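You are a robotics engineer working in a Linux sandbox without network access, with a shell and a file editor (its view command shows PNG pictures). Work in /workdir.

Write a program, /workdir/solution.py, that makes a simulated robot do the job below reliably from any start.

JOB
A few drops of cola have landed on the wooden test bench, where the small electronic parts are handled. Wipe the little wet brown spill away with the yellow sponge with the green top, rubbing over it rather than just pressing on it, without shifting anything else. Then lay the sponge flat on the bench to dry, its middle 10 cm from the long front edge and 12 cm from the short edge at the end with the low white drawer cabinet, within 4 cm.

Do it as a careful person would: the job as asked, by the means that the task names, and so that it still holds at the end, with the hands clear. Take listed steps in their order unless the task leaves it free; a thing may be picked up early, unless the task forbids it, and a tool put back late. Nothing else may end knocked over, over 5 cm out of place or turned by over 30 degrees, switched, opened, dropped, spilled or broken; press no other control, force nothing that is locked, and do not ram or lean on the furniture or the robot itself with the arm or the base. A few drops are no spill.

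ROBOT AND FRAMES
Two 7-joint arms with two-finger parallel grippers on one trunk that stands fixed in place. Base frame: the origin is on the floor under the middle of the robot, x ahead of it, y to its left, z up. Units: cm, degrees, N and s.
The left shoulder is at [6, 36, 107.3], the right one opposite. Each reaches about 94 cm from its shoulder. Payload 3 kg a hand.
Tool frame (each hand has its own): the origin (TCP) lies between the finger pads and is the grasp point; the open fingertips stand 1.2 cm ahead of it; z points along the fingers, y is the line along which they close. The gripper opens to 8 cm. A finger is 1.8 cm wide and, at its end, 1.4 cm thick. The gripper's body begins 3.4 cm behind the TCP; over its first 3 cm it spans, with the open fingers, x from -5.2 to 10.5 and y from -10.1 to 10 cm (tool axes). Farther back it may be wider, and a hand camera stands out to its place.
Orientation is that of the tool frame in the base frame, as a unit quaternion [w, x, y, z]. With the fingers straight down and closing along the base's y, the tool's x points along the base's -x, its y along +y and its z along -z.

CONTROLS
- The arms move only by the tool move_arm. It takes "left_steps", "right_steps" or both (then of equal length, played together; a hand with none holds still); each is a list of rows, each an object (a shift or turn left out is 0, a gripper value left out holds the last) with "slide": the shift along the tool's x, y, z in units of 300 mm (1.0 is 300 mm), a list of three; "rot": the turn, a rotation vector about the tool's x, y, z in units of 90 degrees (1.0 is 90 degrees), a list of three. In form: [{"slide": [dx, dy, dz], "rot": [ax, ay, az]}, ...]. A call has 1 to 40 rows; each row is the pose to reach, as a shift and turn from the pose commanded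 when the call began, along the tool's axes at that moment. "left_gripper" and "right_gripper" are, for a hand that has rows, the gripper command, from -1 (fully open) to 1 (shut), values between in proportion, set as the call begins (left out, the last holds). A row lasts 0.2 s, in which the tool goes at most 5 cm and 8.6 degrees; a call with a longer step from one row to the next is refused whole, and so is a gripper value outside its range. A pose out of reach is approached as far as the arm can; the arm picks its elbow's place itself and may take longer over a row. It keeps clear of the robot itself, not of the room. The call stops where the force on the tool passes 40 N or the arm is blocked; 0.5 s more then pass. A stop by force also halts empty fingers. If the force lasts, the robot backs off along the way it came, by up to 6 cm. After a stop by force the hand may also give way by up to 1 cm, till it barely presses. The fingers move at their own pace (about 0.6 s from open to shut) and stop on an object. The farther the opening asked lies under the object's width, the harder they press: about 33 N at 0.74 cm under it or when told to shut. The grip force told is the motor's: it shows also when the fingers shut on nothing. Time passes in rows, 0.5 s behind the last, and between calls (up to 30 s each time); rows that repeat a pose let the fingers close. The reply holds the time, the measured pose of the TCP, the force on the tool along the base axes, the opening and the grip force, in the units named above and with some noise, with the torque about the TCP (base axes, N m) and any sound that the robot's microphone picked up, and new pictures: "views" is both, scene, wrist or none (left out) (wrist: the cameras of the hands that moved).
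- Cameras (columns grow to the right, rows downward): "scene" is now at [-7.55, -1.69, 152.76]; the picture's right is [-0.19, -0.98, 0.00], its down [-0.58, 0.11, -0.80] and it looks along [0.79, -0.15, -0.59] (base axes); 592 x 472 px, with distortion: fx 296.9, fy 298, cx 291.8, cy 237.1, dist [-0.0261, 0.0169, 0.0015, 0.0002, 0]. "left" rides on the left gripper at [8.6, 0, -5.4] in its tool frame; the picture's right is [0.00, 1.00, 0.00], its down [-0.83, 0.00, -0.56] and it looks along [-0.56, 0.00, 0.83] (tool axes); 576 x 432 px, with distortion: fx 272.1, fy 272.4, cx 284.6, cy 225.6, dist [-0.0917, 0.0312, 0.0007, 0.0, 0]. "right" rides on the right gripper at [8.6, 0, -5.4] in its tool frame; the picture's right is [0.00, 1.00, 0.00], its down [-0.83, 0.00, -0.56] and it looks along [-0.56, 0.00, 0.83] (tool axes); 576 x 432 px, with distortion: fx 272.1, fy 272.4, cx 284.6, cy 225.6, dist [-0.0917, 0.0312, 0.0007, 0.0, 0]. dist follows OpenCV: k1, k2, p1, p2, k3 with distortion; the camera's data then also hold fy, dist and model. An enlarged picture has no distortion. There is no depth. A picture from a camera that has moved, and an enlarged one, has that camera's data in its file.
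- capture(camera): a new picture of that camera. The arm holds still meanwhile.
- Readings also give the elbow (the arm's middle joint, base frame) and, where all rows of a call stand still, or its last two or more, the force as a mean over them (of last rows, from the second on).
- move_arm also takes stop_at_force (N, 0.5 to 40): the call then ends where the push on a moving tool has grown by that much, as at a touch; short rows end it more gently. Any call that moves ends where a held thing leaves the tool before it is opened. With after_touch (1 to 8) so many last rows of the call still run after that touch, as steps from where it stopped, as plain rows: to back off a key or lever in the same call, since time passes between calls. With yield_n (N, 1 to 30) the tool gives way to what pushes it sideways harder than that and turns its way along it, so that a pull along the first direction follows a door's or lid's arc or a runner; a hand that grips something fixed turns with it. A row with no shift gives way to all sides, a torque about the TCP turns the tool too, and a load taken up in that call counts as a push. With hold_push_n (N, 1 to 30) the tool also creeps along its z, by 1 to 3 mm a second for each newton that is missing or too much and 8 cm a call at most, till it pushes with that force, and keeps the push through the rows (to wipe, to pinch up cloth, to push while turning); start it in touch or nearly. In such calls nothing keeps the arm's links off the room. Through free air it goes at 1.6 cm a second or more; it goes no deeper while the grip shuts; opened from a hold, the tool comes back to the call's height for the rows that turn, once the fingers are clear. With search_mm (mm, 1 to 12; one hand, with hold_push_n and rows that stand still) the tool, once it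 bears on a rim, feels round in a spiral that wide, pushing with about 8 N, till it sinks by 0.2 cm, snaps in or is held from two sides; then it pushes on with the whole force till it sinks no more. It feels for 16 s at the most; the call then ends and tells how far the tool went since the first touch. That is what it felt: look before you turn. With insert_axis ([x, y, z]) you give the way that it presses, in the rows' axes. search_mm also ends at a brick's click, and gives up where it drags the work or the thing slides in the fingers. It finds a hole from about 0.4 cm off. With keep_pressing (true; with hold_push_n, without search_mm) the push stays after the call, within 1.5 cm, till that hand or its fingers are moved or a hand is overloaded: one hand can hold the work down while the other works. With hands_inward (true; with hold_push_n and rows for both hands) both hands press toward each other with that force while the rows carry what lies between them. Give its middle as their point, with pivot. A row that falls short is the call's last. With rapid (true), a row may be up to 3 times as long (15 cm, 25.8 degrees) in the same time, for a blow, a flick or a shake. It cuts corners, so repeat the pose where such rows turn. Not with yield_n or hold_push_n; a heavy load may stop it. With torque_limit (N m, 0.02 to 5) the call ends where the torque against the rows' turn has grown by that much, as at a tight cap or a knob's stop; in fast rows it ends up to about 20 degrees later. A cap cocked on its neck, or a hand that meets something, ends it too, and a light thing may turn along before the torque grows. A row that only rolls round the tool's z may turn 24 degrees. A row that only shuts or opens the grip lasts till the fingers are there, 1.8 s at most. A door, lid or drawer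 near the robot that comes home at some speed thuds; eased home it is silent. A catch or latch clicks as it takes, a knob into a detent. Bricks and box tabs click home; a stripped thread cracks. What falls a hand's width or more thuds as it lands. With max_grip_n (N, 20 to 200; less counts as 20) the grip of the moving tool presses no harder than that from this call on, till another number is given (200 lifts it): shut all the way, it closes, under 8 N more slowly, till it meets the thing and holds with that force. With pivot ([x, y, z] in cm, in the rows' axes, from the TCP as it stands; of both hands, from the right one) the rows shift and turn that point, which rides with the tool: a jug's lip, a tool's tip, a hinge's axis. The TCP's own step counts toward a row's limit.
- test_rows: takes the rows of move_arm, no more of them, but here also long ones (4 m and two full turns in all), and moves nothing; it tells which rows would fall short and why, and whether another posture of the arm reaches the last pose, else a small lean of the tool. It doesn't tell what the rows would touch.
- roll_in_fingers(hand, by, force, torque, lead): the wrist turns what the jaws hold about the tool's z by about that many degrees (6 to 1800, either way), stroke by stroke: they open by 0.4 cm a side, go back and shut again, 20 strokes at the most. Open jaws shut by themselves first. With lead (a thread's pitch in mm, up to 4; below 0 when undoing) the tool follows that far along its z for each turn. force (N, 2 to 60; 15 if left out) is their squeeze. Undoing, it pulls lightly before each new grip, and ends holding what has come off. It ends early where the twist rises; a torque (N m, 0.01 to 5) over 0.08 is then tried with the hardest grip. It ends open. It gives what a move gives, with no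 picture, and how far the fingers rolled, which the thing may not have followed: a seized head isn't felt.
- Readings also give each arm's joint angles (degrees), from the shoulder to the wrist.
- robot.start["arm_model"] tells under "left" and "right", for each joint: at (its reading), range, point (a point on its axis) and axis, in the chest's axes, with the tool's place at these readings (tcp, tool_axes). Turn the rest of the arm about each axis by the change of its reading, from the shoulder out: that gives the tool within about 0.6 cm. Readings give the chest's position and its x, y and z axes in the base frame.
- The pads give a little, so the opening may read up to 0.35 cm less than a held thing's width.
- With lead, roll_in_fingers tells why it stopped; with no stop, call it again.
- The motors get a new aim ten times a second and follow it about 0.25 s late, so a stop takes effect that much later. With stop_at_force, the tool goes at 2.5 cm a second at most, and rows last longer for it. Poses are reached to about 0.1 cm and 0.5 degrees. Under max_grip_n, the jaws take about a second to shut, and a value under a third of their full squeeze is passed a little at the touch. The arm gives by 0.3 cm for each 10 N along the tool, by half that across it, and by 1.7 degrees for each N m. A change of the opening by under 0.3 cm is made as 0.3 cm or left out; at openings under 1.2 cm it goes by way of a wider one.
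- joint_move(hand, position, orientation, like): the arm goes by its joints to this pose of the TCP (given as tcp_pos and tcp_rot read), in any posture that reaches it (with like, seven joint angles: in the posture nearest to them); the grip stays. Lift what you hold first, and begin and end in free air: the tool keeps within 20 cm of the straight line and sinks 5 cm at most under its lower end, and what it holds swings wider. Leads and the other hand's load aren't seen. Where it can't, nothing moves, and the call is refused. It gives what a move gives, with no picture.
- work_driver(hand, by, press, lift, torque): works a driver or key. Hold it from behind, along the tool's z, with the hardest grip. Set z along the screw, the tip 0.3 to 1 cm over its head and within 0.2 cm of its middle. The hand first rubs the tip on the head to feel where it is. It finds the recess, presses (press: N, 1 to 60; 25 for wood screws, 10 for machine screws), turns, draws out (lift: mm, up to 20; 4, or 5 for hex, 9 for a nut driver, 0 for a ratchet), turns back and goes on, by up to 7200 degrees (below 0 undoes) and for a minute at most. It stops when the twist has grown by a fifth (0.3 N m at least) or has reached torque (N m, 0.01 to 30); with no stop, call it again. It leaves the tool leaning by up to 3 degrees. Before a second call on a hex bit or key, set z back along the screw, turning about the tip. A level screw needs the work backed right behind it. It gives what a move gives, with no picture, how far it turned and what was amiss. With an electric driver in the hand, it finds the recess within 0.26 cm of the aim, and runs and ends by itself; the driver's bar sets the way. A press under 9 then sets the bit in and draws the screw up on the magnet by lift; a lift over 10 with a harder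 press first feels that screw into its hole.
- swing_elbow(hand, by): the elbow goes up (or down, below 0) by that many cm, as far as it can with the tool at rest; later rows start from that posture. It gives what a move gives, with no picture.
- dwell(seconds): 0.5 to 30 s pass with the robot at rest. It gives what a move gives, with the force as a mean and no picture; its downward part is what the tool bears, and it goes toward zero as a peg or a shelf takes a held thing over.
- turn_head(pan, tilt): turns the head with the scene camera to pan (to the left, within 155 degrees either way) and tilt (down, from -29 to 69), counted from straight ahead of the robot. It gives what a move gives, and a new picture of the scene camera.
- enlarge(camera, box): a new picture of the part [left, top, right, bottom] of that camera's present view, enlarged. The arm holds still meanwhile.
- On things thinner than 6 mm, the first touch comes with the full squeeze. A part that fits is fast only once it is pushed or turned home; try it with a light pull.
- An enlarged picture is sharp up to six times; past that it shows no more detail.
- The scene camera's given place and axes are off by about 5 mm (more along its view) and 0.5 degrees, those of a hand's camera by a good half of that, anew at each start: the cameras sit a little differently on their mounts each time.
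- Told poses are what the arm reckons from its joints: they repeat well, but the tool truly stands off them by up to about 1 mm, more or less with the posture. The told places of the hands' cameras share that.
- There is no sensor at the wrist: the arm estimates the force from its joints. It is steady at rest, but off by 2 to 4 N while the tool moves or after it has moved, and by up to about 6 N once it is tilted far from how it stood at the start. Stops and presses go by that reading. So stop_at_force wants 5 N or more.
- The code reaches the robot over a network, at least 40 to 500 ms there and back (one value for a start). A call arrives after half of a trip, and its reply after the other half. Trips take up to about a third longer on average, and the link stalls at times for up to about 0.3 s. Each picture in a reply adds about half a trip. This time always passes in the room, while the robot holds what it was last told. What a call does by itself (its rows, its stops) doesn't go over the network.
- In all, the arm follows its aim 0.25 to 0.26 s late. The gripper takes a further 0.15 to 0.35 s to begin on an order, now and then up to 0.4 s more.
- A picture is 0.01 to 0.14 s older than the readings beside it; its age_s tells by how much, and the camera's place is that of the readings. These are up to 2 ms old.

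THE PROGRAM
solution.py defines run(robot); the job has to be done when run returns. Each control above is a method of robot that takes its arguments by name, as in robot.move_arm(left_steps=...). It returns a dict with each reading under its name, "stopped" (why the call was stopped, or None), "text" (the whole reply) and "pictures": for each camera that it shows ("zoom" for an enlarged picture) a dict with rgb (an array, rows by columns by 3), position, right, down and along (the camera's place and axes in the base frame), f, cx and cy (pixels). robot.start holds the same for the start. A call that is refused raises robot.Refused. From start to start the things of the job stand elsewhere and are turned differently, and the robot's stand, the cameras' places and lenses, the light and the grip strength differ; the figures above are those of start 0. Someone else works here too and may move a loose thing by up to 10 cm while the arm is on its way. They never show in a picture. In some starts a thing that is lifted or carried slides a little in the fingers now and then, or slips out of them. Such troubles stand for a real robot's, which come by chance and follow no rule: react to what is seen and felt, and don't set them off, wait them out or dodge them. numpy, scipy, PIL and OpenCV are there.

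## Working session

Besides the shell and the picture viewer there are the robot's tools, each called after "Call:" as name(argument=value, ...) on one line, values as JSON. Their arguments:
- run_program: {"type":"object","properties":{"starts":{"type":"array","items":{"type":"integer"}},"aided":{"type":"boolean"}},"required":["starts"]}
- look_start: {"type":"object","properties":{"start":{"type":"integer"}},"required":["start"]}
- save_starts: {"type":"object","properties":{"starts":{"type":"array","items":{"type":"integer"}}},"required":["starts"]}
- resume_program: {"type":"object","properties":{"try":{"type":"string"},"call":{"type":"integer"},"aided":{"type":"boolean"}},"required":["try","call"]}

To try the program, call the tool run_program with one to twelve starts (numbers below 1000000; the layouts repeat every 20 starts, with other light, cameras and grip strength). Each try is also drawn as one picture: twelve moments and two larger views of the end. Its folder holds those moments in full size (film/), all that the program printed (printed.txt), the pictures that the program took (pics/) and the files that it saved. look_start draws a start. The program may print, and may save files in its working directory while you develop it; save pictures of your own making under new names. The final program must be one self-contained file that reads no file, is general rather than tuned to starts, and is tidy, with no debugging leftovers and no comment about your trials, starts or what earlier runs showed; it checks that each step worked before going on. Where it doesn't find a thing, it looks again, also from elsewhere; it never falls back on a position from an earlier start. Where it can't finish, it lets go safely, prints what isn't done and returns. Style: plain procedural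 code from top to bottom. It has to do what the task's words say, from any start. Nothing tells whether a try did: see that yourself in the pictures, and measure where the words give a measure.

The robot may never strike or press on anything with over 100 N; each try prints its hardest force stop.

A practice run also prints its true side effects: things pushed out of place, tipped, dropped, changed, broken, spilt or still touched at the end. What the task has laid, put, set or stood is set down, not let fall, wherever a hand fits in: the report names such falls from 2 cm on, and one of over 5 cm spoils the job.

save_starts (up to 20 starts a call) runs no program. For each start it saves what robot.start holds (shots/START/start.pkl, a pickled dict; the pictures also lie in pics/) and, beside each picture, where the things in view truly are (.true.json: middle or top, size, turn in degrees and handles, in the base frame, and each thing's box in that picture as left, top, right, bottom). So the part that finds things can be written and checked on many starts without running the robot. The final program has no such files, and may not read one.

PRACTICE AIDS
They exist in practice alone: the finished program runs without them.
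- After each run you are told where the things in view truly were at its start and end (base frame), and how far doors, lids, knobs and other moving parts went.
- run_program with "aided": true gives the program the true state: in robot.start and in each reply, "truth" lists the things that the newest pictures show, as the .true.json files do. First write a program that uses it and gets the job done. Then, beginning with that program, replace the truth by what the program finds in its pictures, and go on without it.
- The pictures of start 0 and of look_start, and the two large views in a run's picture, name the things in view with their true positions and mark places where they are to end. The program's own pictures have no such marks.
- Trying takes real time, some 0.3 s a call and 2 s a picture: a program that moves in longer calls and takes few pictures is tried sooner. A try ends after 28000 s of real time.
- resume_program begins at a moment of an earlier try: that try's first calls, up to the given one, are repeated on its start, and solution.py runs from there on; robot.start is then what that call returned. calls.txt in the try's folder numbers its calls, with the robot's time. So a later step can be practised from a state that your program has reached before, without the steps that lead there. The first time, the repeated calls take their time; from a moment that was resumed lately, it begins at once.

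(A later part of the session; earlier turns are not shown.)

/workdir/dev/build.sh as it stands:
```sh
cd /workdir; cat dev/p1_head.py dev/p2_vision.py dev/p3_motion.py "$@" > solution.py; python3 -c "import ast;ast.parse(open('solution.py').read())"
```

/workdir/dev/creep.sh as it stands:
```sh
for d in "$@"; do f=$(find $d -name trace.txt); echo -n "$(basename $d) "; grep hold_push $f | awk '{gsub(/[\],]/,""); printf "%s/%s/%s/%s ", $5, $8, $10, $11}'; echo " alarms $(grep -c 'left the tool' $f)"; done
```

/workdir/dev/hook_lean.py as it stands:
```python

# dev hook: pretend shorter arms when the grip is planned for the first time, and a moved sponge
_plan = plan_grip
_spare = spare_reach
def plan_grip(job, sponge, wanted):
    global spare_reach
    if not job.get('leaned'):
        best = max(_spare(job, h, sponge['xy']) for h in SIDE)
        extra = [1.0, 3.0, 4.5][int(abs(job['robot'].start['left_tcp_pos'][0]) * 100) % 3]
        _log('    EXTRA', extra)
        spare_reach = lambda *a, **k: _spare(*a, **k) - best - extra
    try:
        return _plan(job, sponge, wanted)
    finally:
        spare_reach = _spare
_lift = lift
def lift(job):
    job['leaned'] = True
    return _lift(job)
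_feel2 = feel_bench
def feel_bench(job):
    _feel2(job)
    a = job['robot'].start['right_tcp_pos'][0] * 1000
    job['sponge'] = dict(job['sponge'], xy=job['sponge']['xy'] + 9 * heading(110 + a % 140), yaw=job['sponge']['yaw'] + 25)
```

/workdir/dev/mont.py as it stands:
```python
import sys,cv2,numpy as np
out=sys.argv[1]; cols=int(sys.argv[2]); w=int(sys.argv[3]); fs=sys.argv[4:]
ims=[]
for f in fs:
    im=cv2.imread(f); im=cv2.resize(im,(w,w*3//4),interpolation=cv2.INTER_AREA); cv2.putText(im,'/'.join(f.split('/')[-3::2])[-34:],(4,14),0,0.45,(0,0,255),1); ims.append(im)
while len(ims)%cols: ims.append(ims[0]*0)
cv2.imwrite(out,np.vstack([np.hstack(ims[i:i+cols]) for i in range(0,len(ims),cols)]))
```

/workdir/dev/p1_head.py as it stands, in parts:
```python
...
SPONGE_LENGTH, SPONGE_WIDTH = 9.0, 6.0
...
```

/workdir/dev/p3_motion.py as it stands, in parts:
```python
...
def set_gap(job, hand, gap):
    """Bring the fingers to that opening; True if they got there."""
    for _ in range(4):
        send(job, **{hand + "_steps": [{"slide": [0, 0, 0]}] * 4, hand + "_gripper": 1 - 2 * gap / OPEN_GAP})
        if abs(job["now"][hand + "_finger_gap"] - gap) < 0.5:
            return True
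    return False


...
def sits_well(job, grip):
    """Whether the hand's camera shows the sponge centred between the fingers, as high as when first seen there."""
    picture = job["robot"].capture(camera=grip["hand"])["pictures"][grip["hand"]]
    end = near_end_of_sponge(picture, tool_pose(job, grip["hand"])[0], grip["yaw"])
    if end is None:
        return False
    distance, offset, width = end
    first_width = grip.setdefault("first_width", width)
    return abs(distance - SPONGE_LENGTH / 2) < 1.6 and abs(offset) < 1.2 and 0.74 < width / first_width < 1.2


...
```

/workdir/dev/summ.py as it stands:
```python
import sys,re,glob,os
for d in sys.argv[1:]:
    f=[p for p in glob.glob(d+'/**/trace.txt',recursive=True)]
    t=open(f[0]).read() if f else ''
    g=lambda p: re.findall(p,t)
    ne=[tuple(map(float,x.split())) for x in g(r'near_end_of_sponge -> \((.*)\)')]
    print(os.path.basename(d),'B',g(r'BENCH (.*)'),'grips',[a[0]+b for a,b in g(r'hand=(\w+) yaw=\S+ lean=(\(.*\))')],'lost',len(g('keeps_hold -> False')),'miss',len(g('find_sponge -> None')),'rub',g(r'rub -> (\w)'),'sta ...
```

Call:
run_program(starts=[742270,29,5,24], aided=true)

```text
start 742270: the program ran to its end; ended at 154 s after 71 calls; force stops 0; side effects: none; picture: runs/015_start742270/film.png
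truly, at the start (base frame, cm): sponge middle [79.6, -12.7, 77.6]; test bench top [93.5, 45.0, 76.0], turned -90.0 degrees
truly, at the end (base frame, cm): sponge middle [67.2, -17.9, 77.6]; test bench top [93.5, 45.0, 76.0], turned -90.0 degrees
truly, parts that move: cell test button slides from 0 (shut) to 2 (open) mm: -0 at the start, -0 to -0 on the way, -0 at the end; copy button slides from 0 (shut) to 2 (open) mm: -0 at the start, -0 to -0 on the way, -0 at the end; backup drive power switch turns from -12 (shut) to 12 (open) degrees: -12 at the start, -12 to -12 on the way, -12 at the end; charger drain button slides from 0 (shut) to 2 (open) mm: -0 at the start, -0 to -0 on the way, -0 at the end; cell tester cradle spring contact slides from 0 (shut) to 5 (open) mm: -0 at the start, -0 to -0 on the way, -0 at the end; erase button slides from 0 (shut) to 2 (open) mm: -0 at the start, -0 to -0 on the way, -0 at the end; stop button slides from 0 (shut) to 2 (open) mm: -0 at the start, -0 to -0 on the way, -0 at the end; record button slides from 0 (shut) to 2 (open) mm: -0 at the start, -0 to -0 on the way, -0 at the end
Done: the spill is wiped away and the sponge lies flat at its drying place.

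start 29: the program ran to its end; ended at 128 s after 55 calls; force stops 0; side effects: none; picture: runs/015_start29/film.png
truly, at the start (base frame, cm): sponge middle [71.9, -16.5, 77.6]; green AA cell middle [84.0, 11.5, 76.7], turned -76.0 degrees; blue AA cell middle [83.0, 4.2, 76.7], turned -55.0 degrees; copy button middle [82.4, 32.9, 79.9], slid to -0.0 (shut 0.0, open 0.2); cell test button middle [87.0, 18.6, 78.5], slid to -0.0 (shut 0.0, open 0.2); cell tester middle [88.5, 20.5, 77.6], turned -80.0 degrees; card backup drive middle [84.5, 32.5, 77.8], turned -101.0 degrees; red memory card middle [86.3, 32.1, 79.5], turned -101.0 degrees; backup drive power switch middle [84.6, 35.8, 80.0], turned to -12.0 degrees (shut -12.0, open 12.0); white AA cell middle [88.5, 7.5, 76.7], turned -112.0 degrees; orange AA cell middle [89.5, 1.5, 76.7], turned -95.0 degrees; erase button middle [84.4, 42.7, 80.5], slid to -0.0 (shut 0.0, open 0.2); clear adapter pack middle [86.5, -7.5, 76.8], turned -99.0 degrees
truly, at the end (base frame, cm): sponge middle [61.7, -16.8, 77.6]; test bench top [88.5, 45.0, 76.0], turned -90.0 degrees; copy button middle [82.4, 32.9, 79.9], slid to -0.0 (shut 0.0, open 0.2)
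truly, parts that move: copy button slides from 0 (shut) to 2 (open) mm: -0 at the start, -0 to -0 on the way, -0 at the end; cell test button slides from 0 (shut) to 2 (open) mm: -0 at the start, -0 to -0 on the way, -0 at the end; backup drive power switch turns from -12 (shut) to 12 (open) degrees: -12 at the start, -12 to -12 on the way, -12 at the end; erase button slides from 0 (shut) to 2 (open) mm: -0 at the start, -0 to -0 on the way, -0 at the end; cell tester cradle spring contact slides from 0 (shut) to 5 (open) mm: -0 at the start, -0 to -0 on the way, -0 at the end; stop button slides from 0 (shut) to 2 (open) mm: -0 at the start, -0 to -0 on the way, -0 at the end; record button slides from 0 (shut) to 2 (open) mm: -0 at the start, -0 to -0 on the way, -0 at the end; recorder power switch turns from -12 (shut) to 12 (open) degrees: -12 at the start, -12 to -12 on the way, -12 at the end
Done: the spill is wiped away and the sponge lies flat at its drying place.

start 5: the program ran to its end; ended at 168 s after 71 calls; force stops 0; side effects: none; picture: runs/015_start5/film.png
truly, at the start (base frame, cm): sponge middle [77.5, -12.8, 77.6]
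truly, at the end (base frame, cm): sponge middle [67.1, -17.3, 77.6]; test bench top [93.5, 45.0, 76.0], turned -90.0 degrees
truly, parts that move: cell test button slides from 0 (shut) to 2 (open) mm: -0 at the start, -0 to -0 on the way, -0 at the end; copy button slides from 0 (shut) to 2 (open) mm: -0 at the start, -0 to -0 on the way, -0 at the end; backup drive power switch turns from -12 (shut) to 12 (open) degrees: -12 at the start, -12 to -12 on the way, -12 at the end; charger drain button slides from 0 (shut) to 2 (open) mm: -0 at the start, -0 to -0 on the way, -0 at the end; cell tester cradle spring contact slides from 0 (shut) to 5 (open) mm: -0 at the start, -0 to -0 on the way, -0 at the end; stop button slides from 0 (shut) to 2 (open) mm: -0 at the start, -0 to -0 on the way, -0 at the end; record button slides from 0 (shut) to 2 (open) mm: -0 at the start, -0 to -0 on the way, -0 at the end; recorder power switch turns from -12 (shut) to 12 (open) degrees: -12 at the start, -12 to -12 on the way, -12 at the end
Done: the spill is wiped away and the sponge lies flat at its drying place.

start 24: the program ran to its end; ended at 99 s after 40 calls; force stops 0; side effects: none; picture: runs/015_start24/film.png
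truly, at the start (base frame, cm): sponge middle [74.1, -2.4, 77.6]; copy button middle [87.4, 42.9, 79.9], slid to -0.0 (shut 0.0, open 0.2)
truly, at the end (base frame, cm): sponge middle [67.5, -7.6, 77.6]
truly, parts that move: copy button slides from 0 (shut) to 2 (open) mm: -0 at the start, -0 to -0 on the way, -0 at the end; cell test button slides from 0 (shut) to 2 (open) mm: -0 at the start, -0 to -0 on the way, -0 at the end; backup drive power switch turns from -12 (shut) to 12 (open) degrees: -12 at the start, -12 to -12 on the way, -12 at the end; erase button slides from 0 (shut) to 2 (open) mm: -0 at the start, -0 to -0 on the way, -0 at the end; stop button slides from 0 (shut) to 2 (open) mm: -0 at the start, -0 to -0 on the way, -0 at the end; record button slides from 0 (shut) to 2 (open) mm: -0 at the start, -0 to -0 on the way, -0 at the end; recorder power switch turns from -12 (shut) to 12 (open) degrees: -12 at the start, -12 to -12 on the way, -12 at the end; charger drain button slides from 0 (shut) to 2 (open) mm: -0 at the start, -0 to -0 on the way, -0 at the end
Done: the spill is wiped away and the sponge lies flat at its drying place.
```

```bash
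cd /workdir && sh dev/creep.sh runs/015_*; python3 dev/summ.py runs/015_*; for d in runs/015_*; do grep near_end $(find $d -name trace.txt) | tr '\n' ' ' | sed 's/near_end_of_sponge ->//g; s/  */ /g'; echo; done; grep "left the tool\|_gripper'" $(find runs/015_start24 -name trace.txt) | cut -c1-170; ls runs/015_start29/pics | grep png | tr '\n' ' '
```

```text
015_start24 78.03/7.1/3.18/11.7 78.04/6.6/3.18/11.5 77.97/7.0/3.18/11.7 77.97/6.6/3.18/11.3  alarms 1
015_start29 78.01/7.4/3.6/9.7 77.99/6.5/3.6/8.9 77.95/7.8/3.6/9.7 77.98/6.9/3.6/9.0  alarms 0
015_start5 78.01/6.8/3.59/9.5 77.92/6.7/3.59/9.4 77.9/6.3/3.59/9.9 77.89/6.6/3.59/9.3  alarms 0
015_start742270 77.98/7.8/3.48/9.8 77.88/7.7/3.51/10.1 77.89/6.6/3.51/10.2 77.84/7.2/3.51/10.0  alarms 0
015_start24 B ['76.05 76.04 GOAL [67.59 -7.56]'] grips ['l(0 0)'] lost 0 miss 0 rub ['8'] stain ['0.016'] end (4.327, 4.99) w (6.486, 7.28) q4 52.6 Done:
015_start29 B ['76.59 76.0 GOAL [ 61.73 -16.89]'] grips ['r(0 0)', 'l(0 0)'] lost 0 miss 0 rub ['8'] stain ['0.016'] end (4.526, 5.245) w (5.447, 8.089) q4 62.4 Done:
015_start5 B ['76.34 76.04 GOAL [ 66.95 -17.35]'] grips ['r(0 0)', 'l(0 0)', 'r(0 0)'] lost 0 miss 0 rub ['8'] stain ['0.021'] end (4.468, 5.246) w (6.181, 7.819) q4 69.9 Done:
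015_start742270 B ['75.56 76.02 GOAL [ 67.42 -17.79]'] grips ['r(0 0)', 'l(0 0)', 'r(0 0)'] lost 0 miss 0 rub ['8'] stain ['0.015'] end (4.432, 5.264) w (6.063, 7.291) q4 57.9 Done:
 (4.327 0.013 7.28) (4.965 0.193 6.564) (4.99 0.235 6.486) (4.928 0.209 6.496) (4.827 0.207 6.679) (4.887 0.21 6.556) (4.906 0.172 6.561) 
 (4.526 -0.055 6.374) (5.078 0.293 5.447) (5.245 0.33 5.487) (4.687 0.051 8.089) (5.157 0.077 7.386) (5.197 0.071 7.335) (5.23 0.056 7.318) (5.127 0.065 7.435) (5.158 0.033 7.376) (5.089 0.097 7.384) 
 (4.599 -0.008 6.985) (4.974 0.021 6.442) (5.21 0.035 6.245) (4.696 0.073 7.819) (5.23 0.097 6.929) (5.198 0.106 6.951) (5.246 0.022 6.957) (4.991 0.104 7.313) (5.06 0.119 7.198) (5.151 0.014 7.132) (4.468 0.086 7.017) (5.009 -0.042 6.225) (5.035 -0.056 6.181) 
 (4.709 0.027 7.291) (5.242 0.007 6.537) (5.239 -0.041 6.463) (4.432 0.072 6.753) (4.911 -0.329 6.183) (4.939 -0.251 6.096) (4.945 -0.299 6.063) (4.821 -0.245 6.282) (4.876 -0.237 6.167) (4.876 -0.319 6.219) (4.731 -0.111 7.286) (5.264 0.039 6.444) (5.255 0.002 6.388) 
30.1 L [74.33, -2.35, 78.56] F[0.3, -1.2, 2.1] gap 3.16 10.3 q4 52.7 {'left_gripper': 0.19999999999999996} stopped in row 2 (left hand): the held thing left the tool; the
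92.5 L [67.55, -7.64, 78.28] F[0.2, -2.4, 0.5] gap 7.99 0.0 q4 68.7 {'left_gripper': -1.0}  
000_left.png 000_right.png 000_scene.png 001_left.png 001_right.png 011_right.png 013_right.png 017_right.png 020_right.png 023_right.png 031_left.png 032_left.png 036_left.png 040_left.png 043_left.png 044_right.png 048_left.png 058_left.png 060_left.png 062_right.png 067_left.png 073_left.png 073_right.png 
```

```bash
cd /workdir && python3 - <<'EOF'
p='dev/p3_motion.py'; s=open(p).read()
s=s.replace("abs(distance - SPONGE_LENGTH / 2) < 1.6 and abs(offset) < 1.2 and 0.74 < width / first_width < 1.2","abs(distance - SPONGE_LENGTH / 2) < 1.8 and abs(offset) < 1.2 and 0.68 < width / first_width < 1.15")
s=s.replace('''_finger_gap"] - gap) < 0.5:''','''_finger_gap"] - gap) < 0.8:''')
open(p,'w').write(s)
EOF
d=runs/015_start29/pics; python3 dev/mont.py dev/m.png 3 440 $d/036_left.png $d/040_left.png $d/044_right.png $d/058_left.png $d/062_right.png $d/073_right.png
```

```text
(no output)
```

View /workdir/dev/m.png

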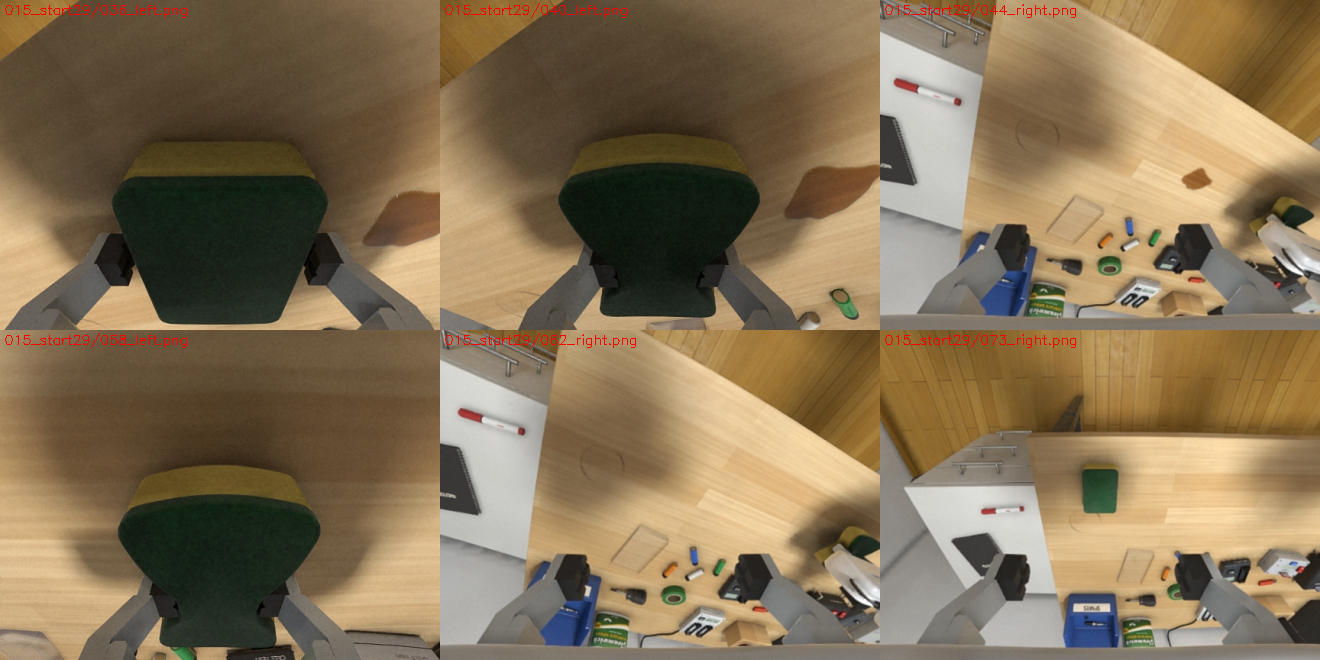

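```bash
cd /workdir && sh dev/build.sh dev/trace.py dev/hook_lean.py
```

```text
(no output)
```

Call:
run_program(starts=[36,30,28,15], aided=true)

```text
start 36: the program ran to its end; ended at 147 s after 73 calls; force stops 0; side effects: none; picture: runs/016_start36/film.png
truly, at the start (base frame, cm): sponge middle [77.3, -8.4, 77.6]; copy button middle [87.4, 37.9, 79.9], slid to -0.0 (shut 0.0, open 0.2); cell tester cradle spring contact middle [90.7, 27.0, 79.0], slid to -0.0 (shut 0.0, open 0.5); green AA cell middle [89.0, 16.5, 76.7], turned -76.0 degrees; cell test button middle [92.0, 23.6, 78.5], slid to -0.0 (shut 0.0, open 0.2); card backup drive middle [89.5, 37.5, 77.8], turned -101.0 degrees; backup drive power switch middle [89.6, 40.8, 80.0], turned to -12.0 degrees (shut -12.0, open 12.0); blue AA cell middle [88.0, 9.2, 76.7], turned -55.0 degrees; red memory card middle [91.3, 37.1, 79.5], turned -101.0 degrees; cell tester middle [93.5, 25.5, 77.6], turned -80.0 degrees; white AA cell middle [93.5, 12.5, 76.7], turned -112.0 degrees
truly, at the end (base frame, cm): sponge middle [67.4, -13.1, 77.6]; test bench top [93.5, 50.0, 76.0], turned -90.0 degrees
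truly, parts that move: copy button slides from 0 (shut) to 2 (open) mm: -0 at the start, -0 to -0 on the way, -0 at the end; cell tester cradle spring contact slides from 0 (shut) to 5 (open) mm: -0 at the start, -0 to -0 on the way, -0 at the end; cell test button slides from 0 (shut) to 2 (open) mm: -0 at the start, -0 to -0 on the way, -0 at the end; backup drive power switch turns from -12 (shut) to 12 (open) degrees: -12 at the start, -12 to -12 on the way, -12 at the end; charger drain button slides from 0 (shut) to 2 (open) mm: -0 at the start, -0 to -0 on the way, -0 at the end; stop button slides from 0 (shut) to 2 (open) mm: -0 at the start, -0 to -0 on the way, -0 at the end; record button slides from 0 (shut) to 2 (open) mm: -0 at the start, -0 to -0 on the way, -0 at the end; recorder power switch turns from -12 (shut) to 12 (open) degrees: -12 at the start, -12 to -12 on the way, -12 at the end
Done: the spill is wiped away and the sponge lies flat at its drying place.

start 30: the program ran to its end; ended at 139 s after 71 calls; force stops 0; side effects: none; picture: runs/016_start30/film.png
truly, at the start (base frame, cm): sponge middle [79.6, -12.7, 77.6]; copy button middle [87.4, 32.9, 79.9], slid to -0.0 (shut 0.0, open 0.2); backup drive power switch middle [89.6, 35.8, 80.0], turned to -12.0 degrees (shut -12.0, open 12.0); card backup drive middle [89.5, 32.5, 77.8], turned -101.0 degrees; red memory card middle [91.3, 32.2, 79.5], turned -101.0 degrees; cell test button middle [92.0, 18.6, 78.5], slid to -0.0 (shut 0.0, open 0.2); green AA cell middle [89.0, 11.5, 76.7], turned -76.0 degrees; cell tester middle [93.5, 20.5, 77.6], turned -80.0 degrees; record button middle [88.6, 47.9, 80.5], slid to -0.0 (shut 0.0, open 0.2)
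truly, at the end (base frame, cm): sponge middle [66.9, -17.5, 77.6]; test bench top [93.5, 45.0, 76.0], turned -90.0 degrees
truly, parts that move: copy button slides from 0 (shut) to 2 (open) mm: -0 at the start, -0 to -0 on the way, -0 at the end; backup drive power switch turns from -12 (shut) to 12 (open) degrees: -12 at the start, -12 to -12 on the way, -12 at the end; cell test button slides from 0 (shut) to 2 (open) mm: -0 at the start, -0 to -0 on the way, -0 at the end; record button slides from 0 (shut) to 2 (open) mm: -0 at the start, -0 to -0 on the way, -0 at the end; charger drain button slides from 0 (shut) to 2 (open) mm: -0 at the start, -0 to -0 on the way, -0 at the end; cell tester cradle spring contact slides from 0 (shut) to 5 (open) mm: -0 at the start, -0 to -0 on the way, -0 at the end; recorder power switch turns from -12 (shut) to 12 (open) degrees: -12 at the start, -12 to -12 on the way, -12 at the end; erase button slides from 0 (shut) to 2 (open) mm: -0 at the start, -0 to -0 on the way, -0 at the end
Done: the spill is wiped away and the sponge lies flat at its drying place.

start 28: the program ran to its end; ended at 106 s after 55 calls; force stops 0; side effects: none; picture: runs/016_start28/film.png
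truly, at the start (base frame, cm): sponge middle [75.3, 6.4, 77.6]
truly, at the end (base frame, cm): sponge middle [66.4, -8.2, 77.6]
truly, parts that move: cell test button slides from 0 (shut) to 2 (open) mm: -0 at the start, -0 to -0 on the way, -0 at the end; copy button slides from 0 (shut) to 2 (open) mm: -0 at the start, -0 to -0 on the way, -0 at the end; backup drive power switch turns from -12 (shut) to 12 (open) degrees: -12 at the start, -12 to -12 on the way, -12 at the end; erase button slides from 0 (shut) to 2 (open) mm: -0 at the start, -0 to -0 on the way, -0 at the end; stop button slides from 0 (shut) to 2 (open) mm: -0 at the start, -0 to -0 on the way, -0 at the end; record button slides from 0 (shut) to 2 (open) mm: -0 at the start, -0 to -0 on the way, -0 at the end; recorder power switch turns from -12 (shut) to 12 (open) degrees: -12 at the start, -12 to -12 on the way, -12 at the end; charger drain button slides from 0 (shut) to 2 (open) mm: -0 at the start, -0 to -0 on the way, -0 at the end
Done: the spill is wiped away and the sponge lies flat at its drying place.

start 15: the program ran to its end; ended at 140 s after 72 calls; force stops 0; side effects: none; picture: runs/016_start15/film.png
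truly, at the start (base frame, cm): sponge middle [75.6, -9.6, 77.6]; copy button middle [87.4, 32.9, 79.9], slid to -0.0 (shut 0.0, open 0.2); backup drive power switch middle [89.6, 35.8, 80.0], turned to -12.0 degrees (shut -12.0, open 12.0); card backup drive middle [89.5, 32.5, 77.8], turned -101.0 degrees; red memory card middle [91.3, 32.1, 79.5], turned -101.0 degrees; cell test button middle [92.0, 18.6, 78.5], slid to -0.0 (shut 0.0, open 0.2); green AA cell middle [89.0, 11.5, 76.7], turned -76.0 degrees; cell tester middle [93.5, 20.5, 77.6], turned -80.0 degrees; blue AA cell middle [88.0, 4.2, 76.7], turned -55.0 degrees; field recorder middle [92.3, 46.9, 78.1], turned -82.0 degrees; white AA cell middle [93.5, 7.5, 76.7], turned -112.0 degrees
truly, at the end (base frame, cm): sponge middle [67.5, -17.2, 77.6]; test bench top [93.5, 45.0, 76.0], turned -90.0 degrees
truly, parts that move: copy button slides from 0 (shut) to 2 (open) mm: -0 at the start, -0 to -0 on the way, -0 at the end; backup drive power switch turns from -12 (shut) to 12 (open) degrees: -12 at the start, -12 to -12 on the way, -12 at the end; cell test button slides from 0 (shut) to 2 (open) mm: -0 at the start, -0 to -0 on the way, -0 at the end; charger drain button slides from 0 (shut) to 2 (open) mm: -0 at the start, -0 to -0 on the way, -0 at the end; cell tester cradle spring contact slides from 0 (shut) to 5 (open) mm: -0 at the start, -0 to -0 on the way, -0 at the end; erase button slides from 0 (shut) to 2 (open) mm: -0 at the start, -0 to -0 on the way, -0 at the end; stop button slides from 0 (shut) to 2 (open) mm: -0 at the start, -0 to -0 on the way, -0 at the end; record button slides from 0 (shut) to 2 (open) mm: -0 at the start, -0 to -0 on the way, -0 at the end
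Done: the spill is wiped away and the sponge lies flat at its drying place.
```

```bash
cd /workdir && sh dev/creep.sh runs/016_*; python3 dev/summ.py runs/016_*; for d in runs/016_*; do grep near_end $(find $d -name trace.txt) | head -4 | tr '\n' ' ' | sed 's/near_end_of_sponge ->//g; s/  */ /g'; echo; done; sh dev/build.sh; grep -c "_log" solution.py
```

```text
016_start15 78.0/7.4/3.4/10.3 77.94/6.1/3.4/9.9 77.94/3.9/3.4/10.3 77.94/6.4/3.4/10.2  alarms 4
016_start28 78.24/6.1/3.35/10.0 78.24/6.3/3.35/9.3 78.18/8.2/3.35/9.4 78.22/6.6/3.35/9.6  alarms 0
016_start30 78.12/6.5/3.38/9.8 78.1/6.5/3.38/10.2 78.07/7.3/3.38/10.2 78.07/6.3/3.38/10.0  alarms 1
016_start36 78.15/7.5/3.38/9.9 78.09/9.1/3.38/10.0 78.12/5.9/3.38/10.1 78.13/6.5/3.38/10.1  alarms 4
016_start15 B ['75.82 76.01 GOAL [ 67.21 -17.19]'] grips ['r(-16 0)', 'r(-8 6)', 'l(0 0)', 'r(0 0)'] lost 0 miss 0 rub ['8'] stain ['0.02'] end (4.558, 5.423) w (5.071, 7.805) q4 84.1 Done:
016_start28 B ['75.99 76.02 GOAL [66.65 -8.12]'] grips ['l(-16 0)', 'l(-16 6)', 'l(0 0)'] lost 0 miss 0 rub ['8'] stain ['0.02'] end (4.521, 5.554) w (6.204, 7.907) q4 71.4 Done:
016_start30 B ['76.14 76.07 GOAL [ 66.82 -17.53]'] grips ['r(0 6)', 'r(-16 0)', 'l(0 0)', 'r(0 0)'] lost 0 miss 0 rub ['8'] stain ['0.022'] end (4.446, 5.582) w (5.796, 7.412) q4 65.9 Done:
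016_start36 B ['75.28 76.07 GOAL [ 67.24 -13.15]'] grips ['l(-16 0)', 'r(-16 6)', 'l(0 0)', 'r(0 0)'] lost 0 miss 0 rub ['8'] stain ['0.017'] end (4.588, 5.707) w (5.864, 7.468) q4 78.4 Done:
 (4.772 -0.091 5.919) (5.423 0.048 5.089) (5.376 -0.022 5.071) (4.81 -0.095 7.805) 
 (4.521 0.114 7.907) (5.535 -0.049 6.454) (5.554 -0.084 6.341) (4.652 -0.009 7.064) 
 (4.512 0.001 7.412) (5.539 -0.248 5.886) (5.582 -0.226 5.796) (4.446 -0.01 6.888) 
 (4.635 0.089 7.468) (5.588 0.003 5.923) (5.707 0.044 5.864) (4.588 -0.046 6.876) 
0
```

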